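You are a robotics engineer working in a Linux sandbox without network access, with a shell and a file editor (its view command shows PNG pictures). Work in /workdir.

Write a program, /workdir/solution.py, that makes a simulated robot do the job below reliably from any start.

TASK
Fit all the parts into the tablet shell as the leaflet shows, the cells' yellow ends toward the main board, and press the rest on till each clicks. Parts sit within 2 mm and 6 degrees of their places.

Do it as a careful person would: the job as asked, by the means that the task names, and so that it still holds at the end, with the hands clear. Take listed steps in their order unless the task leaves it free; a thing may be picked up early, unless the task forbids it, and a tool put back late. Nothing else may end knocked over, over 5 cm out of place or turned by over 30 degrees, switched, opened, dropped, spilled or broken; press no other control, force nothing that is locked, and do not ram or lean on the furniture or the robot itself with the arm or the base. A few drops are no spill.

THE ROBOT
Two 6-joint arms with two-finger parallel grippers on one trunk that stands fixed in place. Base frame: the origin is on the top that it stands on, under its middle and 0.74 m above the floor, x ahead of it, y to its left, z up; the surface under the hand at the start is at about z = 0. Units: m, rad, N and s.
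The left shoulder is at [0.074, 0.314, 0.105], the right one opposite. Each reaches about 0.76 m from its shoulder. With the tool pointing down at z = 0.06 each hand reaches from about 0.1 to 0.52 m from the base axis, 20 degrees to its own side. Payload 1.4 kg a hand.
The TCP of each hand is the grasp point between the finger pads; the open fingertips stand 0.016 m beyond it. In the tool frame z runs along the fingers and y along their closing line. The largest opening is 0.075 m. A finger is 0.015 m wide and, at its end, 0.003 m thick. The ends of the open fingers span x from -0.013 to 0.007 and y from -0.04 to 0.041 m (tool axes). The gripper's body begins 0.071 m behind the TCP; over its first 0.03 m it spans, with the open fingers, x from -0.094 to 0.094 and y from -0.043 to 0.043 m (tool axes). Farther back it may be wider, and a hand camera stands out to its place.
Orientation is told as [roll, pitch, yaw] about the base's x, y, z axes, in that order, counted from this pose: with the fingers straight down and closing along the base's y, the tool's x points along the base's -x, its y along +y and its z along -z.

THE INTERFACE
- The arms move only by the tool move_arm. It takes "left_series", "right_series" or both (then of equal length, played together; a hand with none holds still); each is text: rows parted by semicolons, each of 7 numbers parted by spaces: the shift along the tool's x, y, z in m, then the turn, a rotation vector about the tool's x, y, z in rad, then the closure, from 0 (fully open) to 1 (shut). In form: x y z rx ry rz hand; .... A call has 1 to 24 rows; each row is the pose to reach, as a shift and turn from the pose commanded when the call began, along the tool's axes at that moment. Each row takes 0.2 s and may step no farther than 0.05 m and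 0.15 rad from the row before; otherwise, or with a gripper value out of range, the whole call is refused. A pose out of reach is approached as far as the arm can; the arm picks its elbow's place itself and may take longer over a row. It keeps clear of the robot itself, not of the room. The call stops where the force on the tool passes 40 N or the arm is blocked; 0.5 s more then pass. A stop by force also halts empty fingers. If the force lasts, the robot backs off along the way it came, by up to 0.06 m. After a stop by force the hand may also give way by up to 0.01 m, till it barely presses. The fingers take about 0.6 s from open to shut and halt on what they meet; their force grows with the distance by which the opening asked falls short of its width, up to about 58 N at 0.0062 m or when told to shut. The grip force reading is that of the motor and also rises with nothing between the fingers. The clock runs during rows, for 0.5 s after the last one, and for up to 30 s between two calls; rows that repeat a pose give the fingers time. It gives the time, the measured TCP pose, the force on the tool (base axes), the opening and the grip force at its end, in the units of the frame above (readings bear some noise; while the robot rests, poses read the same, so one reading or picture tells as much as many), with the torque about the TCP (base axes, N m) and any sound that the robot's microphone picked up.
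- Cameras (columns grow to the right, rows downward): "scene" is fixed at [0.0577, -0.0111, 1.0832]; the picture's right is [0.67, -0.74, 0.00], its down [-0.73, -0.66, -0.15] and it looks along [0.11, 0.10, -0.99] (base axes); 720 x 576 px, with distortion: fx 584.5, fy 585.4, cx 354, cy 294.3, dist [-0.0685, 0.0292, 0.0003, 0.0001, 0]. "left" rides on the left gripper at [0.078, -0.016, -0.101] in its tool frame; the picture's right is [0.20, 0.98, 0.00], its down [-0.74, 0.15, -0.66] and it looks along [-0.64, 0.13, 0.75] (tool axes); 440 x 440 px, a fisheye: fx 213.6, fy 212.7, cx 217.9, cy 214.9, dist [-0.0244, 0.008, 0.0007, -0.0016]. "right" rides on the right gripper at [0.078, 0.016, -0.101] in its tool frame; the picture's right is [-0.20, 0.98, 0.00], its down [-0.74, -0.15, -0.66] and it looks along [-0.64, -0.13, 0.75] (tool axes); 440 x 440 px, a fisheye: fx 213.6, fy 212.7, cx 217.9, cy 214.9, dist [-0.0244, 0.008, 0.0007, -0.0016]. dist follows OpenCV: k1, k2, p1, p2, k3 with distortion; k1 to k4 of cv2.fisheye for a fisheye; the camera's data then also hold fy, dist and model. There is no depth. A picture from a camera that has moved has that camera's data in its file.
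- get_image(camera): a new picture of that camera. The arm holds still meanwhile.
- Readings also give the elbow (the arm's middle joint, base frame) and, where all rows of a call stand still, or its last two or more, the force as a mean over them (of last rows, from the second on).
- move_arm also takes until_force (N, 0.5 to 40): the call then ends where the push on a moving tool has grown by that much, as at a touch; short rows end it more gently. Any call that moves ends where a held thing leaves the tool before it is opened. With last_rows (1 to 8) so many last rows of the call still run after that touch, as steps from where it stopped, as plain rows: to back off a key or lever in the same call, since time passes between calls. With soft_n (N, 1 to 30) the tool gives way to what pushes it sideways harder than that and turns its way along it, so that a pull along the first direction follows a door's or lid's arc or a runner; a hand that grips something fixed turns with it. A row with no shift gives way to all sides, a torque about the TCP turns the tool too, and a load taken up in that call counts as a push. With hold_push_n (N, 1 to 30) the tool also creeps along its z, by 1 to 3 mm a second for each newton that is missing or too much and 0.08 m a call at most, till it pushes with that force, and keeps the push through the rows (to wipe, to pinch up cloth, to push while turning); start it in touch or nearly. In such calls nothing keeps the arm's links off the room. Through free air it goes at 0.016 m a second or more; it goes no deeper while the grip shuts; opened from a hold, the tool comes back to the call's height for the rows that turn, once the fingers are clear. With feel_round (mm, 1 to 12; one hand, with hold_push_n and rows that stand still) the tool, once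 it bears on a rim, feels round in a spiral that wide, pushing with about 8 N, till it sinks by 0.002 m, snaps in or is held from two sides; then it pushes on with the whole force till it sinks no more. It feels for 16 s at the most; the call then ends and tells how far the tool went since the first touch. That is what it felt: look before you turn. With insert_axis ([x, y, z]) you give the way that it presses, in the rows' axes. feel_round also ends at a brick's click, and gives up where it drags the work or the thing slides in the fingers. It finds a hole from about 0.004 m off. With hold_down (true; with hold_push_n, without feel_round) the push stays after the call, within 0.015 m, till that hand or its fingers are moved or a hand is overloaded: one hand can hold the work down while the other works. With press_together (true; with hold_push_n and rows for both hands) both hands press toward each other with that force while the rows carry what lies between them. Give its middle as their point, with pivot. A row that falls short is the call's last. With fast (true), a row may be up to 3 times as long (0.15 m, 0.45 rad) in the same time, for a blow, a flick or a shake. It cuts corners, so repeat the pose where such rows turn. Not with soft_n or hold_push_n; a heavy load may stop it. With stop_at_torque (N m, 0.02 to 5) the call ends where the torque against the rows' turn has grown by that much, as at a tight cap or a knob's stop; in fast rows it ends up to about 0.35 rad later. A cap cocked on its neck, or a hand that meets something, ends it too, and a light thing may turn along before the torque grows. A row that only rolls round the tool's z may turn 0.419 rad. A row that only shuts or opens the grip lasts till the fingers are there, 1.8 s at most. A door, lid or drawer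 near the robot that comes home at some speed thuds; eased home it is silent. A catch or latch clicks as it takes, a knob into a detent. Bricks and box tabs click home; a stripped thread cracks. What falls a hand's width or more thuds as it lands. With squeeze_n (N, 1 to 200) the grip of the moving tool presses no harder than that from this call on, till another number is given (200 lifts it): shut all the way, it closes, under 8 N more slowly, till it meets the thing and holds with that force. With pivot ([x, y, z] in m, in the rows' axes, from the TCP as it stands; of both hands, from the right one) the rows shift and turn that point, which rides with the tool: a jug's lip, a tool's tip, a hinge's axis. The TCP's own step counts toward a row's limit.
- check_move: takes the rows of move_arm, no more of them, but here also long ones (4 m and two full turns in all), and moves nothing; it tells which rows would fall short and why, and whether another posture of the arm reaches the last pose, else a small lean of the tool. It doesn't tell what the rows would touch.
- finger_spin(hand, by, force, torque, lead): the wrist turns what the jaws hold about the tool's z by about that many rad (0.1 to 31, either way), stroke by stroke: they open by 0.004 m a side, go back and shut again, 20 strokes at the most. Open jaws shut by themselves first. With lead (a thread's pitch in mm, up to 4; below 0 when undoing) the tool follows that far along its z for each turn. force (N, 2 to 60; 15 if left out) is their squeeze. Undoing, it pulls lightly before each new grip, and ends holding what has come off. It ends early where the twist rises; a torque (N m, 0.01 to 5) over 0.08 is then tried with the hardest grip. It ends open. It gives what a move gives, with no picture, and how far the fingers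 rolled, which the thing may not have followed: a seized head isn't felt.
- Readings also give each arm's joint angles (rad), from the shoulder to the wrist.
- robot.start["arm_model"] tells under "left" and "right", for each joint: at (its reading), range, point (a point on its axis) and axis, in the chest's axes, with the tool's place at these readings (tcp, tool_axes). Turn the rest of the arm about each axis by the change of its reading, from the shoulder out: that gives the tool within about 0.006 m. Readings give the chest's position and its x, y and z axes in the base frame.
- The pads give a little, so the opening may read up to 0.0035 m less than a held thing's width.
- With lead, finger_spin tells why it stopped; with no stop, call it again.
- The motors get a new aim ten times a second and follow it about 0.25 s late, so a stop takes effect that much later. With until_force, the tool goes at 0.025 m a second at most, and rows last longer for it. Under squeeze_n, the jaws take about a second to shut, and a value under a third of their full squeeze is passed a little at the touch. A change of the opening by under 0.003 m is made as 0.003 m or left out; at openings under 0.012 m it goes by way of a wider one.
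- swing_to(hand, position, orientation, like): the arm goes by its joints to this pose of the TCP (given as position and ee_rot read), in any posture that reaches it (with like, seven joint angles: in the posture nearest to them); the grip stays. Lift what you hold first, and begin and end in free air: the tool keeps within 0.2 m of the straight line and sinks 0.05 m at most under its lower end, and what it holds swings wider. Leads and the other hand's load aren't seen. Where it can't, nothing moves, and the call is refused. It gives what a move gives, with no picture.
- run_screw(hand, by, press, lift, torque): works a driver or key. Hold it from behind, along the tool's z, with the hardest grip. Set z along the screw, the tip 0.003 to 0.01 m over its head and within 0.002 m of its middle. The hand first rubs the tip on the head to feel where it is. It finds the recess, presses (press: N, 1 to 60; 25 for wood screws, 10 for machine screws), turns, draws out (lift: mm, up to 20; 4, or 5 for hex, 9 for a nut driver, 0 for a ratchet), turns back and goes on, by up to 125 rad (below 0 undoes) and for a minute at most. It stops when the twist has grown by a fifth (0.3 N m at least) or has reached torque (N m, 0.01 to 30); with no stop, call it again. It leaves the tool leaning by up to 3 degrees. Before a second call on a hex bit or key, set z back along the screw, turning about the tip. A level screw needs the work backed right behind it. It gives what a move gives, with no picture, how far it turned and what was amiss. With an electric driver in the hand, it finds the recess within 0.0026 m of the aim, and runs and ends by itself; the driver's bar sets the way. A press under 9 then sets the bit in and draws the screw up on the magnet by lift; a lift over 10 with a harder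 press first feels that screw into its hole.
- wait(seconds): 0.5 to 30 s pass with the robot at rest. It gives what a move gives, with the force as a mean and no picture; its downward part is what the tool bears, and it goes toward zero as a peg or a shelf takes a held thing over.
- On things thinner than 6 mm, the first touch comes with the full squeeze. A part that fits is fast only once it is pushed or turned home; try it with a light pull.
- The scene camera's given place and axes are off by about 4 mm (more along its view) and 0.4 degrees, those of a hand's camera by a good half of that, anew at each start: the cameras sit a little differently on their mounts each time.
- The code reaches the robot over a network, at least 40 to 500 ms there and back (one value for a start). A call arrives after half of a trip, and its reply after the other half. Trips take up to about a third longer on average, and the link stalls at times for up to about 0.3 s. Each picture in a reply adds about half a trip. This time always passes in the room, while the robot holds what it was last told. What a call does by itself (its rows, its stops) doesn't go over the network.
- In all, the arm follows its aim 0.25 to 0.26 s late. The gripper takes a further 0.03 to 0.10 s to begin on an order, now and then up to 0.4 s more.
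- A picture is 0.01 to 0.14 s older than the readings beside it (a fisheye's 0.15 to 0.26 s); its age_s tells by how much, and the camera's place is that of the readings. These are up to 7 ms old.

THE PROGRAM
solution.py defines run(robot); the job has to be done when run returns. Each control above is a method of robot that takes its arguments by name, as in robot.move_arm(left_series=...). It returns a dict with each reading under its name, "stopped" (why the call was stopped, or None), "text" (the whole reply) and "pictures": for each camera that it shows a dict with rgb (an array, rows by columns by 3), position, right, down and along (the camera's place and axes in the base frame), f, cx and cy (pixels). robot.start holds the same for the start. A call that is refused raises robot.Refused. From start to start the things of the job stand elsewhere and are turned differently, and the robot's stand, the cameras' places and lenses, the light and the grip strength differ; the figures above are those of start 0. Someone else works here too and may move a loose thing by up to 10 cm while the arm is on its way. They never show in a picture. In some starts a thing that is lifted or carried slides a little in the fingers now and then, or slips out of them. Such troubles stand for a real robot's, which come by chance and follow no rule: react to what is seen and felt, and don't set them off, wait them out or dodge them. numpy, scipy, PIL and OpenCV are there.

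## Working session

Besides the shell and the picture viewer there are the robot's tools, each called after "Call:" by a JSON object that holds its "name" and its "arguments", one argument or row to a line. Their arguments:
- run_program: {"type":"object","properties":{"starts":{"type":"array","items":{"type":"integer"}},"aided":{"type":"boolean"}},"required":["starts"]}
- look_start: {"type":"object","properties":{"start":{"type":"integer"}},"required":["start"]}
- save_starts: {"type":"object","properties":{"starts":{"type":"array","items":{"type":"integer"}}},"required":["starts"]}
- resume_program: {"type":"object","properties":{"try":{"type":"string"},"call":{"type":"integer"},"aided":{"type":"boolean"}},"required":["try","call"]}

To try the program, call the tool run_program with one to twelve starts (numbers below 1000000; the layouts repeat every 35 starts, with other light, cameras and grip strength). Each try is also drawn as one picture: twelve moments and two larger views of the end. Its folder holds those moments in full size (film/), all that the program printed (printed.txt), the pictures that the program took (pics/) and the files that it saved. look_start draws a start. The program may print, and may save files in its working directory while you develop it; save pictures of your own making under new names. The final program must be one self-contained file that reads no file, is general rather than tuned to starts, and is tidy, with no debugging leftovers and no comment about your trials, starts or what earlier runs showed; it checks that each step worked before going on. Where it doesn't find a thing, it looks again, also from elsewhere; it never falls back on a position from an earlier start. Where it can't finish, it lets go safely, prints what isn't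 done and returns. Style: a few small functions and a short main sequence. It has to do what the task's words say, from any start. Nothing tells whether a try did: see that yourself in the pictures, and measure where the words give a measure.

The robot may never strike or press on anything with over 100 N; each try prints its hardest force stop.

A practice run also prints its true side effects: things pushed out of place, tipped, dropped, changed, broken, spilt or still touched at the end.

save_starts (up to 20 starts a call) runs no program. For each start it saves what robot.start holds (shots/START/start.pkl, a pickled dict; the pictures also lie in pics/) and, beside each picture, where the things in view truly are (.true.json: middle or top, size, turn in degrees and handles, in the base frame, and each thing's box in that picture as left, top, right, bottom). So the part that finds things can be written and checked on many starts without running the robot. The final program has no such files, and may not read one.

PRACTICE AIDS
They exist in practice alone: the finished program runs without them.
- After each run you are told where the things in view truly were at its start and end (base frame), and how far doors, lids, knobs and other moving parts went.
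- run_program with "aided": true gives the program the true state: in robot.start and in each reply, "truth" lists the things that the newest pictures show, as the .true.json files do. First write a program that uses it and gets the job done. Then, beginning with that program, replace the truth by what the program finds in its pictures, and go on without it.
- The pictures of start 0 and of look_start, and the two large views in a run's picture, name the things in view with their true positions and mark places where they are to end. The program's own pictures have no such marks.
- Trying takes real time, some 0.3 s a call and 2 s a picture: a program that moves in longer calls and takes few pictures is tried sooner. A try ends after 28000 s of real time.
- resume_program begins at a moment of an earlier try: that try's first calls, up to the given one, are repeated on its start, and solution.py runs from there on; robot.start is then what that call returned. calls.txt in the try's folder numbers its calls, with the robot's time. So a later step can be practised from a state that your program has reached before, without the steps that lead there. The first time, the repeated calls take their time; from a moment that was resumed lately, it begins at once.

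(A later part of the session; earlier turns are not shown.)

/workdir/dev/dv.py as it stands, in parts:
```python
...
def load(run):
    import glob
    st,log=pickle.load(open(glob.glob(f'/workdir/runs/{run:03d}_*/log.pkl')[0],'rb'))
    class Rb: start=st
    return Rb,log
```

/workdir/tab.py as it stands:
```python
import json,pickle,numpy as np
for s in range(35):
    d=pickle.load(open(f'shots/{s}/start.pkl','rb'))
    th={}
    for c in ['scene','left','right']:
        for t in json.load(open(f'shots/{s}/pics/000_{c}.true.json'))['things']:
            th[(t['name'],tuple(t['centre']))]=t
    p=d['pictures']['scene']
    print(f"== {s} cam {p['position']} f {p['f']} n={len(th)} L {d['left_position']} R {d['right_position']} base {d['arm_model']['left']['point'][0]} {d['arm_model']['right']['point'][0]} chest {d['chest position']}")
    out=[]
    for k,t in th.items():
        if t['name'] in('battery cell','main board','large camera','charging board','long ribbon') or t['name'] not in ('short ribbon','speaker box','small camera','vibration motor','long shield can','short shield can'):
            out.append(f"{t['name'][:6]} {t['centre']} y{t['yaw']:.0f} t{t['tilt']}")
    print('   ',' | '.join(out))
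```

```bash
cd /workdir; cat src/p5_arm.py exp/common.py exp/lab.py exp/e5.py build.py
```

```text
# ---------------------------------------------------------------- arms

DOWN = np.diag([-1., 1, -1, 1])
TIP = flat(0, 0, .017)
OPEN = .075
JOINTS = [0, 1, 3, 4, 5, 6]


def camera_pose(picture):
    axes = np.transpose([picture['right'], picture['down'], picture['along']])
    return frame(picture['position'], Rotation.from_matrix(axes).as_matrix())


class Linkage(Body):
    """The tool where the joint readings put it once their unknown offsets are added."""

    def __init__(self, world, model, chest):
        super().__init__(world, None, np.eye(4), [60] * 6)
        axes, points = unit(np.array(model['axis'])[JOINTS]), np.array(model['point'])[JOINTS] + chest
        self.rest, self.limits = np.array(model['at'])[JOINTS], np.array(model['range'])[JOINTS].T
        self.tcp = frame(np.add(model['tcp'], chest), Rotation.from_matrix(np.transpose(model['tool_axes'])).as_matrix()) @ TIP
        self.screws = np.zeros((6, 4, 4))
        self.screws[:, :3, :3] = np.cross(np.eye(3), axes[:, None])
        self.screws[:, :3, 3] = np.cross(points, axes)
        self.base, self.angles, self.offsets = points[0], self.rest, np.zeros(6)

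    def nudge(self, step):
        self.offsets = self.offsets + step
        self.local, self.basis = self.forward(self.angles + self.offsets)

    def forward(self, angles):
        """Tool poses and Jacobians (tool axes) for any number of postures."""
        turn = (angles - self.rest)[..., None, None]
        links = np.eye(4) + np.sin(turn) * self.screws + (1 - np.cos(turn)) * (self.screws @ self.screws)
        pose, columns = np.broadcast_to(self.tcp, links.shape[:-3] + (4, 4)), []
        for k in reversed(range(6)):
            columns.insert(0, (inv(pose) @ self.screws[k] @ pose)[..., [0, 1, 2, 2, 0, 1], [3, 3, 3, 1, 2, 0]])
            pose = links[..., k, :, :] @ pose
        return pose, np.stack(columns, -1)

    def inverse(self, goals, angles=None):
        """Joint readings that bring the fingertips to any number of poses, and what they miss them by.

        Where a joint meets its limit, the orientation gives way and not the position."""
        if angles is None:
            wrist = (goals @ [-.044, 0, -.187, 1])[..., :3] - self.base
            swing = np.arctan2(wrist[..., 1], wrist[..., 0])
            roll = (np.arctan2(-goals[..., 0, 1], goals[..., 1, 1]) - swing + np.pi) % (2 * np.pi) - np.pi
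            angles = np.stack(np.broadcast_arrays(-swing, .4, 1.6, 1.1, np.pi / 2, roll), -1)
        low, high, weight = self.limits[0] + MARGIN, self.limits[1] - MARGIN, np.repeat([1, .03], 3)
        for _ in range(25):
            angles = np.clip(angles, low, high)
            pose, jacobian = self.forward(angles + self.offsets)
            miss, free = twist(inv(pose) @ goals), True
            for _ in range(2):
                back = np.swapaxes(jacobian * weight[:, None] * free, -1, -2)
                normal = back @ np.swapaxes(back, -1, -2) + 1e-6 * np.eye(6)
                step = np.linalg.solve(normal, back @ (miss * weight)[..., None])[..., 0]
                free = np.where(step > 0, angles < high, angles > low)[..., None, :]
            if abs(step).max() < 1e-5:
                break
            angles = angles + step / np.maximum(1, abs(step).max(-1, keepdims=True) / .4)
        return np.clip(angles, low, high), miss


MARGIN = .12


class Arm:
    def __init__(self, robot, world, side):
        self.robot, self.world, self.side = robot, world, side
        start = robot.start
        self.links = Linkage(world, start['arm_model'][side], np.array(start['chest position']))
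        self.tool = Body(world, self.links, np.eye(4), SLOP)
        self.fingers = [Body(world, self.tool, np.eye(4), [0, .2, 0, 0, 0, 0], finger_shape(s)) for s in (-1, 1)]
        self.read(start)
        self.aim, self.opening = self.links.angles, self.width
        self.lag = np.array([[-3, -12, -5, -3, -4, -4.5], [3, 10, 6, 3, 4, 4.5]]) * MM
        mount = inv(self.reading) @ camera_pose(start['pictures'][side])
        self.camera = Body(world, self.tool, mount, [2.5, 2.5, 2.5, 5, 5, 5])
        self.camera.gain = None

    def read(self, reply):
        """Take over a reply's readings; the farther the arm went, the less is known of its play."""
        links, value = self.links, lambda name: np.array(reply[f'{self.side}_{name}'])
        self.reading = frame(value('position'), Rotation.from_euler('xyz', value('ee_rot')).as_matrix()) @ DOWN @ TIP
        before, angles = links.angles, value('joint angles')[JOINTS]
        pose, jacobian = links.forward(angles)
        links.angles = angles + np.linalg.lstsq(jacobian, twist(inv(pose) @ self.reading), .01)[0] / 2
        links.nudge(0)
        keep, cov = min(.95, np.exp(-norm(links.angles - before))), self.world.cov
        cov[self.tool.slot] *= keep
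        cov[:, self.tool.slot] *= keep
        self.tool.local = untwist(keep * twist(self.tool.local))
        self.tool.loosen(np.sqrt(1 - keep ** 2) * SLOP)
        self.width, self.force = float(value('grip_width')), value('contact_force')
        for finger, side in zip(self.fingers, (-1, 1)):
            finger.put(self.tool, flat(y=side * self.width / 2), [0, .2, 0, 0, 0, 0])
        self.reply = reply

    def posture(self, goals):
        """Joint readings at which the tool truly has these poses."""
        return self.links.inverse(goals @ inv(self.tool.local))[0]

    def play(self, postures, opening=None, **options):
        """One row for each posture."""
        self.opening = self.opening if opening is None else opening
        for k in range(0, len(postures), 20):
            chunk = np.array(postures[k:k + 20])
            poses = TIP @ inv(self.links.forward(self.aim)[0]) @ self.links.forward(chunk)[0] @ inv(TIP)
            rows = [[*twist(pose), np.clip(1 - self.opening / OPEN, 0, 1)] for pose in poses]
            series = ';'.join(' '.join(f'{value:.6f}' for value in row) for row in rows)
            self.read(self.robot.move_arm(**{self.side + '_series': series}, **options))
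            self.aim = chunk[-1]
            if self.reply['stopped']:
                return False
        return True

    def path(self, start, end, rows=1, pace=1.):
        """Postures from start to end, eased at both ends, within the size of a row."""
        while True:
            share = np.linspace(0, 1, rows + 1)[:, None]
            postures = start + (end - start) * (share - .5 * np.sin(2 * np.pi * share) / (2 * np.pi))
            poses = self.links.forward(postures)[0] @ inv(TIP)
            steps = twist(inv(poses[:-1]) @ poses[1:])
            excess = max(norm(steps[:, :3], axis=1).max() / .048, norm(steps[:, 3:], axis=1).max() / .145) / pace
            if excess <= 1:
                return list(postures[1:])
            rows = max(rows + 1, int(rows * excess))

    def go(self, *goals, rows=1, pace=1., **options):
        """Move through these poses; the last aim lies beyond its pose by what friction holds back."""
        return self.drive([self.posture(goal) for goal in goals], rows, pace, **options)

    def drive(self, targets, rows=1, pace=1., still=.001, **options):
        travel = targets[-1] - ([self.links.angles] + targets)[-2]
        way, joints = np.sign(travel) * (abs(travel) > still), np.arange(6)
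        side = (way > 0).astype(int)
        lead = np.where(way == 0, self.lag.mean(0), self.lag[side, joints])
        postures = [self.aim]
        for target in targets[:-1] + [targets[-1] + lead]:
            postures += self.path(postures[-1], target, rows, pace)
        done = self.play(postures[1:], **options)
        miss = np.clip(targets[-1] - self.links.angles, -.006, .006)
        self.lag[side, joints] += .4 * miss * (way != 0) * done
        return done

    def sync(self):
        """Command an absolute pose, so that the commanded pose is known again."""
        pose = self.links.forward(self.links.angles)[0] @ inv(TIP)
        self.aim = self.links.angles
        self.read(self.robot.swing_to(hand=self.side, position=pose[:3, 3].tolist(),
                                      orientation=Rotation.from_matrix((pose @ DOWN)[:3, :3]).as_euler('xyz').tolist()))

    def view(self):
        return View(self.robot.get_image(camera=self.side)['pictures'][self.side], self.camera)


SLOP = np.array([2.5, 2.5, 2.5, 12, 12, 12])
import pickle,time,sys
np.set_printoptions(precision=2,suppress=True,linewidth=220)
class Logged:
    def __init__(s,robot): s.robot=robot; s.start=robot.start; s.Refused=robot.Refused; s.log=[]; s.tag=None
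    def __getattr__(s,name):
        def call(**k):
            r=getattr(s.robot,name)(**k); s.log.append((name,k,r,s.tag)); return r
        return call
    def dump(s): pickle.dump((s.start,s.log),open('log.pkl','wb'))
def tool_at(x,y,z,yaw=0,pitch=0): return flat(x,y,z,yaw)@frame(turn=(0,pitch,0))@DOWN
def run(robot):
    robot=Logged(robot)
    try: experiment(robot)
    finally: robot.dump()
I4=np.eye(4)
SEATS=dict(speaker=[(s*99,t*48,18) for s in(-1,1) for t in(-1,1)],large=[(-70,50,18)],small=[(70,50,18)],motor=[(-99,0,18)],cell=[(-40,-14,18),(40,-14,18)],board=[(0,48,19.3)],charger=[(0,-67,18)],
  longcan=[(-24,54,21.8)],shortcan=[(22,54,21.8)],longrib=[(0,-13.3,22.3)],shortrib=[(-40,25.5,22.4),(40,25.5,22.4)],spreader=[(0,54,23.8)])
def seat(kind,i=0): return flat(*(np.array(SEATS[kind][i])*MM))
class Lab:
    def __init__(s,robot):
        s.robot=robot; w=s.w=World(); s.L,s.R=Arm(robot,w,'left'),Arm(robot,w,'right'); s.n=0
        s.shell=Body(w,None,flat(.311,-.0085,0,-np.pi/2),[2,2,1,0,0,10],shell_shape())
        s.trays={n:Body(w,None,flat(x,y,0,np.radians(a)),[2,2,.5,0,0,10],tray_shape(n)) for n,x,y,a in(('trayL',.335,.245,-90),('trayR',.343,-.269,-88))}
        s.parts={}
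        for n,t in s.trays.items():
            for k,x,y,a in stands()[n]:
                if k not in('cell','board'): s.add(k,t,flat(x*MM,y*MM,.012,np.radians(a)),[.4,.4,.1,0,0,10])
        s.add('cell',None,flat(.139,-.042,0,np.radians(135)),[2,2,.3,3,3,20]); s.add('cell',None,flat(.285,.42,.004,np.radians(-137)),[2,2,1,60,60,20]); s.add('board',None,flat(.17,-.222,0,np.radians(-104)),[2,2,.3,3,3,20])
        s.L.links.offsets=np.array([-.018,.054,-.063,.112,.02,-.024]);s.R.links.offsets=np.array([.036,-.045,.04,-.048,0,.043])
        for a in(s.L,s.R):
            a.links.put(None,a.links.local,[12]*6); a.links.nudge(0); a.sync()
            v=a.view(); fit(w,v,a.fingers,a.fingers)
    def add(s,k,parent,T,spread):
        b=Body(s.w,parent,T,spread,part_shape(k)); b.kind=k; s.parts.setdefault(k,[]).append(b)
    def look(s,a,rough=0,note=''):
        v=a.view(); t=time.process_time()
        tip=(a.tool.pose())[:3,3]; near=lambda b,d:norm(b.pose()[:2,3]-tip[:2])<d
        B=[b for b in [s.shell,*s.trays.values()] if near(b,.22)]+[b for l in s.parts.values() for b in l if near(b,.15)]
        sk=fit(s.w,v,B+a.fingers,B+a.fingers,rough,STAGES if rough else STAGES[:1]+STAGES[2:]); s.sk=sk
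        s.robot.log[-1]+=({b.slot.start:b.seen_from(a.camera) for b in B+a.fingers},)
        s.cpu=time.process_time()-t
        return sk
    def snap(s,name,part):
        sk=s.sk; v=sk.view; k=6; im=np.clip(v.picture['rgb']/v.camera.gain*1.2,0,255).astype(np.uint8)
        u0,v0=(v.project(part.seen_from(v.camera)[:3,3])).astype(int)-(45,35); u0=np.clip(u0,0,350); v0=np.clip(v0,0,370)
        im=cv2.resize(im[v0:v0+70,u0:u0+90],None,fx=k,fy=k,interpolation=cv2.INTER_CUBIC)
        uv=(v.project(unit(sk.points)+sk.across*sk.shift[:,None]/v.focal)-(u0,v0)+.5)*k-.5
        for (x,y),g in zip(uv,sk.good): cv2.circle(im,(int(x*16),int(y*16)),16,(0,255,0) if g>.3 else (255,0,0),-1,cv2.LINE_AA,4)
        cv2.putText(im,name,(4,18),0,.6,(255,255,0),2); cv2.imwrite(f'snap{s.n:03d}.png',im[...,::-1]); s.n+=1
    def servo(s,a,goal,point,tol,tries=4,tag='',part=None):
        """goal(): tool pose; point: frame in tool at which the error counts"""
        for k in range(tries+1):
            s.look(a); G=goal(); e=twist(inv(G@point())@a.tool.pose()@point())*1e3
            print(f'   {tag} err',e,'sup %.2f'%s.sk.support(*s.sk.bodies)[0],'part %.2f/%d'%s.sk.support(part),'cpu %.2f'%s.cpu)
            if (abs(e)<tol).all() or k==tries: return e
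            a.go(G,rows=2)
    def pick(s,a,p,quarter,z,tilt=0,squeeze=15,gap=.008):
        G=flat(z=z*MM,yaw=quarter*np.pi/2)@frame(turn=(0,tilt,0))@DOWN; w=SIZE[p.kind][(quarter+1)%2]*MM
        goal=lambda h:raised(p.pose()@G,h); print('PICK',p.kind)
        a.go(raised(a.tool.pose(),max(0,.06-a.tool.pose()[2,3])),goal(.035),opening=min(OPEN,w+gap)); s.look(a,1)
        a.go(goal(.010),rows=2); s.servo(a,lambda:goal(.010),lambda:I4,[1.5,1.5,3,30,30,30],2,'hover',p)
        a.go(goal(0),rows=3); s.servo(a,lambda:goal(0),lambda:I4,[1,1,.6,30,30,30],3,'grasp',p); s.snap('grasp '+p.kind,p)
        T=p.seen_from(a.tool); a.play([a.aim]*2,opening=0,squeeze_n=squeeze)
        print('   closed',a.width,a.reply[a.side+'_grasp_force'],a.force,a.reply['stopped'],'t',a.reply['t'])
        N=inv(G); d=twist(inv(N)@T); N[0,3]=T[0,3];N[2,3]=T[2,3]
        p.put(a.tool,N,[.7,.2,.4,30,10,10] if quarter%2==0 else [.2,.7,.4,10,30,10]); 
        a.go(goal(0) if 0 else raised(a.tool.pose(),.035),rows=3); s.look(a); s.snap('held '+p.kind,p)
        print('   in hand',twist(G@p.local)*1e3,'before',d*1e3,'sup',s.sk.support(p),a.width)
    def off(s,p,S): return twist(inv(s.shell.pose()@S)@p.pose())*1e3
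    def hover(s,a,p,S,h,tol=[.4,.4,1,20,20,6],tries=5,far=True):
        goal=lambda h:raised(s.shell.pose()@S@inv(p.local),h)
        if far:
            a.go(goal(.035)); s.look(a,1); a.go(goal(h+.004),rows=2); s.look(a)
        a.go(goal(h),rows=2)
        return s.servo(a,lambda:goal(h),lambda:p.local,tol,tries,'seat',p)
    def report(s,a,p,S,tag,loose=None):
        if loose is not None: p.loosen(loose)
        s.look(a); s.snap(tag,p); t=a.reply['text']
        print(f'   {tag}: off',s.off(p,S),'tip',twist(inv(s.shell.pose()@S)@a.tool.pose())[:3]*1e3,'F',a.force,'w',a.width,'sup %.2f'%s.sk.support(p)[0],a.reply['stopped'],[l for l in t.split('\n') if 'went since' not in l and not l.startswith(('left_','right_','chest','t:')) and 'joints allow' not in l])
    def down(s,a,by,rows=3,**k):
        a.play(a.path(a.aim,a.links.inverse(raised(a.links.forward(a.aim+a.links.offsets)[0],-by),a.aim)[0],rows),**k)
    def release(s,a,p,S,gap=.004):
        T=p.seen_from(s.shell); a.play([a.aim]*2,opening=a.width+gap); p.put(s.shell,T,[.5,.5,.7,20,20,20])
        s.report(a,p,S,'open'); a.go(raised(a.tool.pose(),.03),rows=2); s.report(a,p,S,'left',[.3,.3,.3,10,10,10])
    def press(s,a,p,S,forces=(8,16,25),at=(0,0),top=6):
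        T=a.tool.pose(); 
        goal=lambda h:frame(apply(p.pose(),[at[0]*MM,at[1]*MM,top*MM+h]),T[:3,:3])
        a.go(goal(.006),rows=2,opening=0); s.look(a); a.go(goal(.002),rows=2)
        for f in forces:
            a.play([a.aim]*8,hold_push_n=f); s.report(a,p,S,f'press{f}',[.2,.2,.4,10,10,10])
            if "snap" in a.reply["text"]: break
        s.lift(a); s.report(a,p,S,"after",[1,1,1,30,30,30])
    def lift(s,a):
        a.read(s.robot.move_arm(**{a.side+'_series':';'.join(f'0 0 {-z} 0 0 0 {1-a.opening/OPEN}' for z in(.03,.06,.075))})); a.sync()
    def fine(s,a,p,S,h,tol=(.25,.25,6),tries=8):
        for k in range(tries+1):
            if k: s.look(a)
            e=s.off(p,raised(S,h)); print('   fine',e)
            if (abs(e[[0,1,5]])<tol).all() or k==tries: return
            J=(adjoint(inv(p.pose())@a.links.pose())@a.links.basis)[[0,1,5]][:,3:]
            dq=np.r_[0,0,0,-np.linalg.solve(J,e[[0,1,5]]*MM)]
            way=np.sign(dq)*(abs(dq)>np.array([1,1,1,.0009,.001,tol[2]*.0006]))
            aim=a.links.angles+np.where(way==0,a.lag.mean(0),dq+a.lag[(way>0)*1,range(6)])
            a.play([(a.aim+aim)/2,aim])
    def drop(s,a,p,S,shift,h=.003,**k):
        S1=flat(*np.array(shift)*MM)@S
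        s.hover(a,p,S1,h,[1.6,1.6,.7,30,30,20],2); s.fine(a,p,S1,h,(.4,.4,10),4); s.release(a,p,S)
def experiment(robot):
    s=Lab(robot); L,R=s.L,s.R; P=s.parts
    L.go(tool_at(.3,.28,.09))
    for q4 in (1.4,1.44,1.47,1.5,1.52):
        q=L.aim.copy(); q[3]=q4; L.play(L.path(L.aim,q)); print(q4,L.links.angles,'reach' in L.reply['text'])
    L.sync(); L.go(tool_at(.25,.35,.09))
    R.go(tool_at(.25,-.25,.08))
    for p,S,q,z,ats,top in ((P['board'][0],seat('board'),2,.3,[(0,0),(-45,4),(45,4)],1.5),(P['charger'][0],seat('charger'),0,0,[(-9,0)],1.5),(P['cell'][0],seat('cell',1),3,1.5,[(0,0)],4.5),
        (P['longcan'][0],seat('longcan'),2,0,[(0,0)],2),(P['shortcan'][0],seat('shortcan'),2,0,[(0,0)],2),
        (P['longrib'][0],seat('longrib'),1,-.5,[(0,50),(0,-50)],2),(P['shortrib'][0],seat('shortrib',1),1,-.5,[(0,11),(0,-11)],2),(P['spreader'][0],seat('spreader'),2,-1,[(0,0),(-24,0),(22,0)],1)):
      try:
        if p.kind=='charger':
            s.pick(R,p,0,0); T=flat(.2,-.2,0,np.radians(5)); goal=lambda h:raised(T@inv(p.local),h)
            R.go(goal(.03)); s.look(R,1); R.go(goal(.002),rows=3); s.look(R); R.play([R.aim]*2,opening=.024); p.put(None,T,[2,2,.5,10,10,30]); R.go(goal(.03)); s.look(R,1); q=2
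            S=seat('charger'); q=2; z=.3
        s.pick(R,p,q,z); s.drop(R,p,S,(0,0),.004)
        for at in ats:
            s.press(R,p,S,(10,20,30),at,top)
            if p.kind=='board' and 'snap' in str([l[2].get('text') for l in robot.log[-8:]]): break
      except Exception as e: print('FAILED',repr(e))
import sys,glob
core=''.join(open(f).read() for f in sorted(glob.glob('/workdir/src/p*.py')))
open('/workdir/dev/core.py','w').write(core)
if len(sys.argv)>1:
    open('/workdir/solution.py','w').write(core+'\n\n'+''.join(open(f).read() for f in sys.argv[1:]))
```

View /workdir/shots/1/pics/000_scene.png

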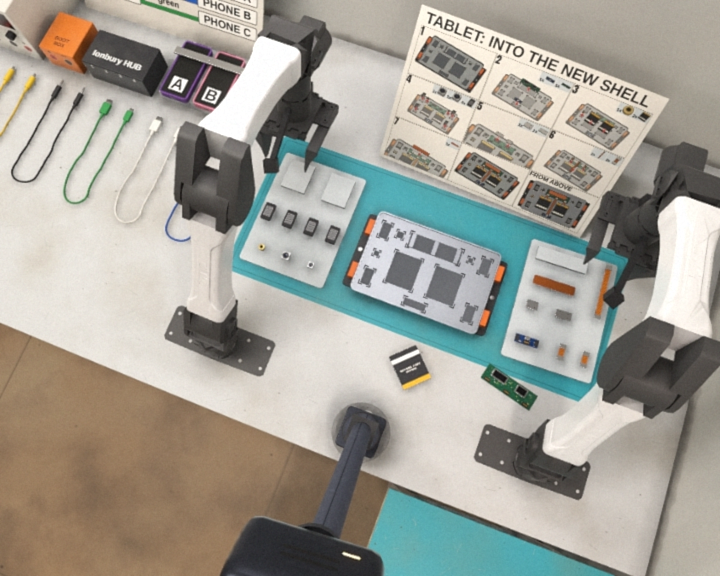

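```bash
cd /workdir; python3 tab.py; cat dev/dv.py dev/snaps.py dev/cal.py; python3 -c "
import pickle;s=pickle.load(open('shots/1/start.pkl','rb'));print(s['arm_model']['left']);print(s['arm_model']['right']['range']);print(s.keys())"
```

```text
== 0 cam [ 0.0577 -0.0111  1.0832] f 584.5 n=16 L [0.2226, 0.509, 0.1171] R [0.3953, -0.2961, 0.1231] base [0.06, 0.3, -0.0409] [0.06, -0.3, -0.0409] chest [0.0, 0.0, 0.1051]
    batter [0.433, 0.047, 0.002] y119 t0 | batter [0.334, 0.469, 0.009] y-56 t9 | main b [0.17, -0.243, 0.006] y61 t10 | large  [0.179, 0.381, 0.015] y-96 t0 | chargi [0.251, -0.131, 0.014] y72 t0 | long r [0.345, -0.281, 0.013] y-108 t0
== 1 cam [-0.0239  0.0064  1.0652] f 591.4 n=16 L [0.3975, 0.2962, 0.1043] R [0.3996, -0.296, 0.1274] base [0.06, 0.3, -0.0409] [0.06, -0.3, -0.0409] chest [0.0, -0.0, 0.1049]
    batter [0.285, 0.42, 0.006] y-137 t4 | batter [0.139, -0.042, 0.002] y135 t0 | main b [0.17, -0.222, 0.002] y-104 t0 | large  [0.25, 0.245, 0.015] y-90 t0 | chargi [0.259, -0.224, 0.014] y92 t0 | long r [0.399, -0.332, 0.013] y-88 t0
== 2 cam [-0.6387  2.3637  1.1268] f 727.5 n=16 L [0.3966, 0.2961, 0.1145] R [0.3971, -0.2965, 0.1202] base [0.06, 0.3, -0.0409] [0.06, -0.3, -0.0409] chest [-0.0002, -0.0001, 0.1049]
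    batter [0.534, 0.239, 0.002] y-27 t0 | batter [0.167, -0.095, 0.002] y63 t0 | main b [0.166, -0.223, 0.002] y-139 t0 | chargi [0.218, -0.367, 0.014] y93 t0 | long r [0.358, -0.475, 0.013] y-87 t0 | copper [0.337, -0.385, 0.013] y-87 t0 | blue p [0.417, 0.334, 0.004] y-90 t90 | blue p [0.417, 0.386, 0.005] y-90 t90
== 3 cam [-0.0331 -0.141   1.0262] f 462.2 n=16 L [0.3968, 0.2954, 0.1207] R [0.3972, -0.2962, 0.1259] base [0.06, 0.3, -0.0409] [0.06, -0.3, -0.0409] chest [0.0, -0.0001, 0.1049]
    batter [0.507, 0.432, 0.002] y119 t0 | batter [0.098, 0.112, 0.002] y153 t0 | main b [0.431, 0.08, 0.005] y-51 t4 | large  [0.207, 0.361, 0.015] y-95 t0 | chargi [0.216, -0.12, 0.014] y86 t0 | long r [0.343, -0.242, 0.013] y-94 t0
== 4 cam [-0.0899 -0.0526  1.0319] f 635.9 n=16 L [0.3969, 0.2963, 0.1152] R [0.3974, -0.2958, 0.1206] base [0.06, 0.3, -0.0409] [0.06, -0.3, -0.0409] chest [-0.0001, 0.0001, 0.1051]
    batter [0.423, 0.354, 0.01] y-35 t10 | batter [0.065, 0.138, 0.002] y-68 t0 | main b [0.15, -0.373, 0.002] y-76 t0 | large  [0.263, 0.244, 0.015] y-84 t0 | chargi [0.232, -0.218, 0.014] y83 t0 | long r [0.352, -0.348, 0.013] y-97 t0
== 5 cam [-0.1086  0.3069  1.0205] f 723.7 n=16 L [0.3933, 0.2962, 0.1152] R [0.3977, -0.2962, 0.1204] base [0.06, 0.3, -0.0409] [0.06, -0.3, -0.0409] chest [-0.0, 0.0001, 0.1049]
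    batter [0.384, -0.037, 0.005] y-31 t5 | batter [0.483, -0.129, 0.002] y-32 t0 | main b [0.136, -0.611, 0.002] y101 t0 | large  [0.173, -0.086, 0.015] y-107 t0 | chargi [0.273, -0.637, 0.014] y92 t0 | long r [0.411, -0.746, 0.013] y-88 t0
== 6 cam [-0.4063 -0.3457  1.5003] f 727.5 n=16 L [0.3974, 0.2962, 0.1234] R [0.3067, -0.2965, 0.125] base [0.06, 0.3, -0.0409] [0.06, -0.3, -0.0409] chest [-0.0, -0.0, 0.1049]
    batter [0.229, -0.008, 0.002] y104 t0 | batter [-0.044, -0.344, 0.002] y-174 t0 | main b [0.054, -0.45, 0.002] y142 t0 | large  [0.15, -0.155, 0.015] y-90 t0 | chargi [0.072, -0.647, 0.014] y82 t0 | long r [0.191, -0.778, 0.013] y-98 t0
== 7 cam [6.0000e-04 1.7550e-01 1.0016e+00] f 631.8 n=16 L [0.3975, 0.2951, 0.1115] R [0.3972, -0.2959, 0.1205] base [0.06, 0.3, -0.0409] [0.06, -0.3, -0.0409] chest [-0.0001, -0.0001, 0.1051]
    batter [0.423, -0.077, 0.006] y64 t5 | batter [0.214, -0.029, 0.006] y174 t6 | main b [0.358, -0.387, 0.014] y86 t1 | large  [0.199, 0.161, 0.015] y-69 t0 | chargi [0.215, -0.307, 0.014] y90 t0 | long r [0.351, -0.421, 0.013] y-90 t1
== 8 cam [-0.101   0.3272  0.9334] f 676.8 n=16 L [0.3976, 0.2953, 0.1063] R [0.3968, -0.296, 0.1213] base [0.06, 0.3, -0.0409] [0.06, -0.3, -0.0409] chest [-0.0, -0.0002, 0.1049]
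    batter [0.306, 0.221, 0.006] y-41 t4 | batter [0.098, 0.093, 0.002] y-120 t0 | main b [0.297, -0.656, 0.002] y53 t0 | large  [0.245, 0.038, 0.015] y-93 t0 | chargi [0.235, -0.404, 0.014] y90 t0 | long r [0.37, -0.517, 0.013] y-90 t0
== 9 cam [0.0152 0.048  1.045 ] f 528.6 n=16 L [0.397, 0.2962, 0.1151] R [0.3975, -0.2958, 0.1207] base [0.06, 0.3, -0.0409] [0.06, -0.3, -0.0409] chest [-0.0001, 0.0001, 0.105]
    batter [0.174, 0.169, 0.006] y84 t4 | batter [0.422, -0.015, 0.006] y-148 t5 | main b [0.107, -0.051, 0.002] y-114 t0 | large  [0.245, 0.255, 0.015] y-105 t0 | chargi [0.218, -0.283, 0.014] y77 t0 | long r [0.323, -0.425, 0.013] y-103 t0
== 10 cam [ 0.0286 -0.0278  1.1013] f 563.9 n=16 L [0.3967, 0.2958, 0.1127] R [0.3986, -0.2957, 0.1201] base [0.06, 0.3, -0.0409] [0.06, -0.3, -0.0409] chest [0.0001, 0.0001, 0.1051]
    batter [0.119, 0.458, 0.002] y-101 t0 | batter [0.16, 0.031, 0.002] y-70 t0 | main b [0.313, -0.304, 0.002] y11 t0 | large  [0.267, 0.334, 0.015] y-91 t0 | chargi [0.223, -0.104, 0.014] y90 t0 | long r [0.358, -0.219, 0.013] y-90 t0
== 11 cam [0.006  0.0657 1.1086] f 579.7 n=16 L [0.3972, 0.2996, 0.1106] R [0.1879, -0.6288, 0.1213] base [0.06, 0.3, -0.0409] [0.06, -0.3, -0.0409] chest [0.0001, 0.0001, 0.1051]
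    batter [0.418, 0.173, 0.002] y-93 t0 | batter [0.367, 0.075, 0.009] y71 t12 | main b [0.141, -0.447, 0.009] y47 t10 | large  [0.148, 0.093, 0.015] y-101 t0 | chargi [0.179, -0.416, 0.015] y87 t10 | long r [0.308, -0.538, 0.013] y-93 t0
== 12 cam [ 0.0459 -0.164   1.0257] f 563.6 n=16 L [0.3934, 0.2959, 0.1126] R [0.3989, -0.2958, 0.1199] base [0.06, 0.3, -0.0409] [0.06, -0.3, -0.0409] chest [0.0, -0.0002, 0.1049]
    batter [0.436, 0.142, 0.002] y169 t0 | batter [0.514, 0.385, 0.002] y6 t0 | main b [0.144, -0.168, 0.005] y32 t4 | large  [0.247, 0.382, 0.015] y-95 t0 | chargi [0.204, -0.121, 0.014] y87 t0 | long r [0.332, -0.241, 0.013] y-93 t0
== 13 cam [0.0139 0.0895 1.1016] f 549.6 n=16 L [0.3961, 0.2963, 0.1149] R [0.1881, -0.6277, 0.1181] base [0.06, 0.3, -0.0409] [0.06, -0.3, -0.0409] chest [0.0, -0.0001, 0.1049]
    batter [0.156, 0.091, 0.002] y172 t0 | batter [0.169, -0.068, 0.002] y-164 t0 | main b [0.415, -0.561, 0.01] y-77 t9 | large  [0.269, 0.05, 0.015] y-90 t0 | chargi [0.195, -0.471, 0.014] y108 t0 | long r [0.359, -0.538, 0.014] y-72 t9
== 14 cam [-0.1709 -0.4186  1.1232] f 531.4 n=16 L [0.3954, 0.2961, 0.1148] R [0.3876, -0.2206, 0.1207] base [0.06, 0.3, -0.0409] [0.06, -0.3, -0.0409] chest [0.0001, 0.0001, 0.1048]
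    batter [0.264, 0.034, 0.002] y-11 t0 | batter [0.144, -0.072, 0.005] y-12 t5 | main b [0.095, -0.445, 0.002] y56 t0 | large  [0.207, -0.111, 0.015] y-91 t0 | chargi [0.11, -0.59, 0.014] y86 t0 | long r [0.237, -0.713, 0.013] y-94 t0
== 15 cam [-0.0729 -0.2873  1.4571] f 727.5 n=16 L [0.3992, 0.2956, 0.1137] R [0.3978, -0.2963, 0.1245] base [0.06, 0.3, -0.0409] [0.06, -0.3, -0.0409] chest [0.0001, 0.0, 0.1049]
    batter [0.213, -0.062, 0.006] y113 t6 | batter [0.307, 0.236, 0.006] y16 t6 | main b [0.338, -0.575, 0.016] y-68 t4 | large  [0.25, 0.045, 0.015] y-90 t0 | chargi [0.193, -0.428, 0.014] y77 t0 | long r [0.298, -0.57, 0.013] y-103 t1
== 16 cam [-0.0175 -0.2021  1.1217] f 643.6 n=16 L [0.398, 0.2962, 0.1169] R [0.1599, -0.5418, 0.126] base [0.06, 0.3, -0.0409] [0.06, -0.3, -0.0409] chest [-0.0, -0.0, 0.1052]
    batter [0.084, 0.089, 0.005] y139 t4 | batter [0.453, 0.169, 0.002] y13 t0 | main b [0.206, -0.317, 0.005] y-127 t4 | large  [0.154, 0.033, 0.015] y-82 t0 | chargi [0.194, -0.446, 0.014] y96 t0 | long r [0.34, -0.545, 0.013] y-84 t0
== 17 cam [-0.0175 -0.1929  1.1689] f 518.5 n=16 L [0.3972, 0.2956, 0.1173] R [0.3955, -0.2961, 0.1229] base [0.06, 0.3, -0.0409] [0.06, -0.3, -0.0409] chest [-0.0, -0.0, 0.1049]
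    batter [0.159, -0.017, 0.005] y-107 t5 | batter [0.372, -0.396, 0.006] y-106 t5 | main b [0.076, -0.698, 0.005] y-177 t4 | large  [0.207, -0.118, 0.015] y-90 t0 | chargi [0.137, -0.603, 0.014] y92 t0 | long r [0.276, -0.711, 0.013] y-88 t0
== 18 cam [ 0.0399 -0.4408  1.1381] f 482.0 n=16 L [0.3981, 0.2956, 0.1182] R [0.3969, -0.2964, 0.1214] base [0.06, 0.3, -0.0409] [0.06, -0.3, -0.0409] chest [0.0001, -0.0, 0.105]
    batter [0.441, -0.304, 0.002] y142 t0 | batter [0.189, -0.27, 0.002] y158 t0 | main b [0.151, -0.41, 0.002] y148 t0 | large  [0.14, -0.103, 0.015] y-61 t0 | chargi [0.225, -0.532, 0.014] y80 t0 | long r [0.339, -0.667, 0.013] y-100 t0
== 19 cam [-0.1026 -0.0501  0.638 ] f 349.2 n=16 L [0.3968, 0.2957, 0.1089] R [0.3976, -0.2959, 0.1217] base [0.06, 0.3, -0.0409] [0.06, -0.3, -0.0409] chest [-0.0001, 0.0002, 0.105]
    batter [0.471, -0.074, 0.002] y162 t0 | batter [0.125, -0.099, 0.006] y-179 t5 | main b [0.106, -0.46, 0.002] y-72 t0 | large  [0.186, -0.176, 0.015] y-56 t0 | chargi [0.282, -0.627, 0.014] y66 t0 | long r [0.358, -0.786, 0.013] y-114 t0
== 20 cam [-0.195  -0.2725  1.1701] f 554.8 n=16 L [0.3972, 0.2954, 0.1254] R [0.3967, -0.2964, 0.125] base [0.06, 0.3, -0.0409] [0.06, -0.3, -0.0409] chest [-0.0001, 0.0001, 0.105]
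    batter [0.295, 0.054, 0.006] y-24 t0 | batter [0.206, -0.317, 0.006] y-127 t5 | main b [0.181, -0.833, 0.002] y-25 t0 | large  [0.247, -0.16, 0.015] y-92 t0 | chargi [0.147, -0.598, 0.014] y86 t0 | long r [0.273, -0.721, 0.013] y-94 t0
== 21 cam [-0.1209 -0.3968  1.3905] f 727.5 n=16 L [0.396, 0.2957, 0.1193] R [0.3967, -0.2964, 0.1251] base [0.06, 0.3, -0.0409] [0.06, -0.3, -0.0409] chest [-0.0, 0.0001, 0.1052]
    batter [0.115, 0.059, 0.002] y11 t0 | batter [0.392, 0.266, 0.01] y165 t11 | main b [0.302, -0.389, 0.015] y-75 t1 | large  [0.232, 0.17, 0.015] y-87 t0 | chargi [0.238, -0.336, 0.014] y65 t0 | long r [0.311, -0.497, 0.013] y-115 t0
== 22 cam [ 0.0722 -0.2061  0.9905] f 558.8 n=16 L [0.3946, 0.2958, 0.1179] R [0.3975, -0.2965, 0.1208] base [0.06, 0.3, -0.0409] [0.06, -0.3, -0.0409] chest [0.0002, -0.0, 0.105]
    batter [0.407, 0.432, 0.011] y-151 t11 | batter [0.433, 0.187, 0.002] y36 t0 | main b [0.151, -0.117, 0.004] y178 t3 | large  [0.253, 0.363, 0.015] y-96 t0 | chargi [0.235, -0.134, 0.014] y90 t0 | long r [0.371, -0.247, 0.013] y-90 t0
== 23 cam [-0.0547  0.7773  0.6256] f 640.5 n=16 L [0.3952, 0.2965, 0.1151] R [0.3978, -0.296, 0.1208] base [0.06, 0.3, -0.0409] [0.06, -0.3, -0.0409] chest [0.0002, -0.0002, 0.105]
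    batter [0.427, 0.201, 0.006] y-137 t4 | batter [0.442, 0.065, 0.002] y81 t0 | main b [0.163, -0.128, 0.007] y83 t0 | large  [0.254, 0.375, 0.015] y-81 t0 | chargi [0.192, -0.115, 0.014] y92 t0 | long r [0.331, -0.224, 0.013] y-88 t0
== 24 cam [ 0.0512 -0.1135  1.0335] f 579.0 n=16 L [0.399, 0.2957, 0.12] R [0.3966, -0.2962, 0.1207] base [0.06, 0.3, -0.0409] [0.06, -0.3, -0.0409] chest [-0.0001, 0.0001, 0.1051]
    batter [0.144, 0.129, 0.002] y22 t0 | main b [0.134, -0.028, 0.002] y50 t0 | large  [0.233, 0.33, 0.015] y-70 t0 | chargi [0.187, -0.11, 0.014] y84 t0 | long r [0.309, -0.237, 0.013] y-96 t0 | copper [0.302, -0.145, 0.013] y-96 t0
== 25 cam [-0.183   0.3871  0.8818] f 695.2 n=16 L [0.3958, 0.2961, 0.121] R [0.1604, -0.5418, 0.1255] base [0.06, 0.3, -0.0409] [0.06, -0.3, -0.0409] chest [0.0002, -0.0, 0.105]
    batter [0.48, 0.089, 0.002] y47 t0 | batter [0.442, -0.144, 0.002] y-61 t0 | main b [0.364, -0.618, 0.002] y158 t0 | large  [0.181, 0.051, 0.015] y-66 t0 | chargi [0.24, -0.404, 0.014] y87 t0 | long r [0.369, -0.525, 0.013] y-93 t0
== 26 cam [-0.1177 -0.5311  1.4575] f 691.2 n=16 L [0.3958, 0.2959, 0.1114] R [0.3979, -0.2959, 0.1199] base [0.06, 0.3, -0.0409] [0.06, -0.3, -0.0409] chest [0.0001, 0.0, 0.1052]
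    batter [0.39, -0.054, 0.009] y86 t9 | batter [0.434, -0.456, 0.002] y-177 t0 | main b [0.344, -0.572, 0.012] y-164 t6 | large  [0.183, -0.173, 0.015] y-80 t0 | chargi [0.187, -0.597, 0.014] y84 t0 | long r [0.31, -0.724, 0.013] y-96 t0
== 27 cam [0.0451 0.0684 1.082 ] f 607.8 n=16 L [0.3983, 0.2956, 0.11] R [0.3983, -0.2957, 0.1197] base [0.06, 0.3, -0.0409] [0.06, -0.3, -0.0409] chest [0.0001, 0.0, 0.105]
    batter [0.373, 0.31, 0.009] y-121 t10 | batter [0.429, 0.167, 0.014] y167 t0 | main b [0.269, -0.504, 0.002] y-76 t0 | large  [0.238, 0.202, 0.015] y-85 t0 | chargi [0.236, -0.252, 0.014] y86 t0 | long r [0.363, -0.375, 0.013] y-94 t0
== 28 cam [-0.1679  0.8637  1.0032] f 727.5 n=16 L [0.3967, 0.2957, 0.1149] R [0.3973, -0.2963, 0.1206] base [0.06, 0.3, -0.0409] [0.06, -0.3, -0.0409] chest [0.0001, 0.0001, 0.1052]
    batter [0.537, 0.305, 0.002] y12 t0 | batter [0.129, 0.042, 0.002] y71 t0 | main b [0.274, -0.41, 0.002] y128 t0 | large  [0.179, 0.25, 0.015] y-69 t0 | chargi [0.223, -0.207, 0.014] y88 t0 | long r [0.354, -0.327, 0.013] y-92 t0 | copper [0.34, -0.235, 0.013] y-92 t0
== 29 cam [-0.1137  1.2212  1.1982] f 727.5 n=16 L [0.3972, 0.2956, 0.1173] R [0.3957, -0.2965, 0.1231] base [0.06, 0.3, -0.0409] [0.06, -0.3, -0.0409] chest [0.0, 0.0001, 0.1049]
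    batter [0.462, 0.245, 0.009] y96 t13 | batter [0.283, 0.326, 0.006] y77 t6 | main b [0.259, -0.454, 0.013] y-175 t24 | large  [0.26, 0.148, 0.015] y-88 t0 | chargi [0.21, -0.312, 0.014] y75 t0 | long r [0.311, -0.458, 0.014] y-105 t23
== 30 cam [-0.3837  0.6554  0.4796] f 634.6 n=16 L [0.3959, 0.2957, 0.1148] R [0.3977, -0.2962, 0.1205] base [0.06, 0.3, -0.0409] [0.06, -0.3, -0.0409] chest [-0.0001, -0.0001, 0.1051]
    batter [0.142, 0.164, 0.002] y6 t0 | batter [0.144, 0.402, 0.006] y-171 t7 | main b [0.145, -0.061, 0.005] y-168 t11 | large  [0.206, 0.355, 0.015] y-73 t0 | chargi [0.206, -0.103, 0.014] y86 t0 | long r [0.332, -0.227, 0.013] y-94 t0
== 31 cam [-0.0064  0.1353  1.0273] f 517.5 n=16 L [0.396, 0.2956, 0.1153] R [0.3987, -0.2963, 0.1206] base [0.06, 0.3, -0.0409] [0.06, -0.3, -0.0409] chest [-0.0, 0.0, 0.1051]
    batter [0.152, 0.151, 0.002] y46 t0 | batter [0.206, -0.052, 0.006] y-159 t5 | main b [0.302, -0.382, 0.013] y-93 t10 | large  [0.271, 0.182, 0.015] y-87 t0 | chargi [0.228, -0.346, 0.014] y116 t0 | long r [0.399, -0.39, 0.013] y-64 t0
== 32 cam [-0.3433 -0.7148  0.9122] f 622.6 n=16 L [0.3942, 0.2963, 0.1153] R [0.3977, -0.2962, 0.1203] base [0.06, 0.3, -0.0409] [0.06, -0.3, -0.0409] chest [-0.0, -0.0, 0.105]
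    batter [0.473, -0.105, 0.002] y154 t0 | batter [0.126, -0.026, 0.005] y161 t6 | main b [0.047, -0.603, 0.002] y-97 t0 | large  [0.166, -0.109, 0.015] y-100 t0 | chargi [0.273, -0.61, 0.014] y87 t0 | long r [0.402, -0.731, 0.013] y-93 t0 | copper [0.389, -0.639, 0.013] y-93 t0
== 33 cam [-0.0761 -0.0283  1.0601] f 633.9 n=16 L [0.3976, 0.296, 0.1112] R [0.3975, -0.2956, 0.1207] base [0.06, 0.3, -0.0409] [0.06, -0.3, -0.0409] chest [-0.0001, 0.0, 0.1051]
    batter [0.492, 0.298, 0.005] y152 t4 | batter [0.245, 0.445, 0.006] y67 t6 | main b [0.166, -0.383, 0.002] y52 t0 | large  [0.26, 0.241, 0.015] y-88 t0 | chargi [0.244, -0.212, 0.014] y88 t0 | long r [0.374, -0.332, 0.013] y-92 t0
== 34 cam [-0.0035 -0.1222  1.1142] f 604.3 n=16 L [0.3981, 0.2964, 0.119] R [0.397, -0.296, 0.1204] base [0.06, 0.3, -0.0409] [0.06, -0.3, -0.0409] chest [-0.0001, -0.0001, 0.1049]
    batter [0.161, 0.47, 0.002] y97 t0 | batter [0.393, 0.375, 0.014] y-106 t0 | main b [0.411, -0.326, 0.002] y-25 t0 | large  [0.252, 0.333, 0.015] y-88 t0 | chargi [0.248, -0.117, 0.014] y96 t0 | long r [0.395, -0.216, 0.013] y-84 t0
from core import *
import pickle,time
from cam0 import save,grid,up
np.set_printoptions(precision=2,suppress=True,linewidth=220)
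def overlay(sk,k=3,roi=None,view=None,bright=1):
    view=view or sk.view
    im=cv2.resize(np.clip(view.picture['rgb']/view.camera.gain*bright,0,255).astype(np.uint8),None,fx=k,fy=k,interpolation=cv2.INTER_CUBIC)
    if sk is not None:
        uv=(view.project(unit(sk.points)+sk.across*getattr(sk,'shift',np.zeros(len(sk.points)))[:,None]/view.focal)+.5)*k-.5
        for (u,v),g in zip(uv,getattr(sk,'good',np.ones(len(uv)))):
            cv2.circle(im,(int(u*16),int(v*16)),16,(0,255,0) if g>.3 else (255,255,0) if g>.095 else (255,0,0),-1,cv2.LINE_AA,4)
    return im[roi[1]*k:roi[3]*k,roi[0]*k:roi[2]*k] if roi else im
def load(run):
    import glob
    st,log=pickle.load(open(glob.glob(f'/workdir/runs/{run:03d}_*/log.pkl')[0],'rb'))
    class Rb: start=st
    return Rb,log
import sys,glob,cv2
from cam0 import grid
run=int(sys.argv[1]); F=sorted(glob.glob(f'/workdir/runs/{run:03d}_*/snap*.png'))
idx=eval(f'[{sys.argv[2]}]') if len(sys.argv)>2 else range(len(F))
k=float(sys.argv[3]) if len(sys.argv)>3 else .62
cv2.imwrite('/workdir/v/a.png',grid([cv2.resize(cv2.imread(F[i]),None,fx=k,fy=k,interpolation=cv2.INTER_AREA) for i in idx],int(1400/540/k)))
from dv import *
import core
def calibrate(D,free,make,groups,rounds=4,stages=STAGES[1:],reach=2.5,sigma=.5,damp=2):
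    """groups: list of (world,[(setup,view,bodies,wanted)]) sharing one belief; make(D)->{kind:solids}; bodies have .kind"""
    edges=lambda M:{k:np.concatenate([s.edges for s in v]) for k,v in M.items()}
    for it in range(rounds):
        base=make(D); H=np.zeros((len(free),)*2); G=np.zeros(len(free)); sup=[]; E0=edges(base); dE=[]
        for p in free:
            E1=edges(make({**D,p:D[p]+.001})); dE.append({k:(E1[k]-E0[k])/.001 for k in E0})
        for w,cases in groups:
            cov=w.cov.copy()
            for b in w.bodies:
                if getattr(b,'kind',None) in base: b.solids=base[b.kind]
            for v,bodies,wanted in cases: fit(w,v,bodies,wanted,0,stages)
            w.cov=cov; n=len(cov); Hx=np.zeros((n,n)); B=np.zeros((len(free),n)); gx=np.zeros(n)
            for v,bodies,wanted in cases:
                sk=Sketch(v,bodies)
                if not sk.trace(wanted): continue
                sk.compare(reach,.25); g,ww=sk.pull(np.zeros(len(sk.points)),sigma); sup.append((sk.good>.3).mean())
                Jp=np.zeros((len(g),len(free)))
                for bi in sk.used:
                    kind=getattr(bodies[bi],'kind',None)
                    if kind not in base: continue
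                    E=E0[kind]; idx=np.flatnonzero(sk.owner==bi); X=apply(inv(sk.poses[bi]),sk.points[idx]); t=E[:,1]-E[:,0]
                    u=np.clip(((X[:,None]-E[:,0])*t).sum(-1)/(t*t).sum(1),0,1); e=norm(X[:,None]-E[:,0]-u[...,None]*t,axis=-1).argmin(1); u=u[np.arange(len(e)),e][:,None]
                    for j in range(len(free)):
                        d=dE[j][kind][e]; d=(d[:,0]*(1-u)+d[:,1]*u)@sk.poses[bi][:3,:3].T
                        Jp[idx,j]=(d*sk.across[idx]).sum(1)*v.focal/norm(sk.points[idx],axis=1)
                J=sk.slopes(sk.across)@sk.motions(w)
                Hx+=(J.T*ww)@J; B+=(Jp.T*ww)@J; gx+=J.T@g; H+=(Jp.T*ww)@Jp; G+=Jp.T@g
                v.sk=sk
            x=np.concatenate([twist(inv(b.prior)@b.local) if hasattr(b,'prior') else np.zeros(6) for b in w.bodies])
            C=cov@inv(np.eye(n)+Hx@cov); H-=B@C@B.T; G-=B@(C@gx-np.linalg.solve(np.eye(n)+cov@Hx,x))
        d=np.clip(np.linalg.solve(H+np.eye(len(free))*damp,G),-1.5,1.5)
        for p,x in zip(free,d): D[p]=round(D[p]+x,3)
        print('support',np.round(np.mean(sup),3),'step',np.abs(d).max().round(3),flush=True)
    sd=np.sqrt(np.diag(inv(H+np.eye(len(free))*.01)))
    print(' '.join(f'{p}={D[p]:.2f}~{s:.2f}' for p,s in zip(free,sd)))
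{'at': [0.00716, 0.43825, 0.0, 1.37288, 1.34181, 1.56486, 0.00942], 'range': [[-2.58309, 3.01942], [-1.53589, 2.05949], [0.0, 0.0], [0.03491, 3.05433], [-1.53589, 1.53589], [0.03491, 3.10669], [-2.05949, 2.05949]], 'point': [[0.06, 0.3, -0.0409], [0.08, 0.2998, 0.0], [0.08, 0.2998, 0.0], [0.192, 0.299, 0.2391], [0.4443, 0.2972, 0.239], [0.4829, 0.297, 0.1646], [0.443, 0.297, 0.1297]], 'axis': [[0.0, 0.0, -1.0], [0.0072, 1.0, 0.0], [0.0, 0.0, 0.0], [0.0072, 1.0, 0.0], [0.0072, 1.0, 0.0], [0.9999, -0.0072, -0.0115], [0.0115, 0.0058, 0.9999]], 'slides': [False, False, False, False, False, False, False], 'tcp': [0.3975, 0.2962, -0.0007], 'tool_axes': [[-0.9999, -0.0022, 0.0115], [-0.0022, 1.0, -0.0058], [-0.0115, -0.0058, -0.9999]]}
[[-2.58309, 3.01942], [-1.53589, 2.05949], [0.0, 0.0], [0.03491, 3.05433], [-1.53589, 1.53589], [0.03491, 3.10669], [-2.05949, 2.05949]]
dict_keys(['stopped', 'text', 't', 'left_position', 'left_ee_rot', 'left_contact_force', 'left_wrist_torque', 'left_grip_width', 'left_grasp_force', 'left_joint angles', 'left_elbow', 'right_position', 'right_ee_rot', 'right_contact_force', 'right_wrist_torque', 'right_grip_width', 'right_grasp_force', 'right_joint angles', 'right_elbow', 'chest position', 'chest axes', 'pictures', 'arm_model'])
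```

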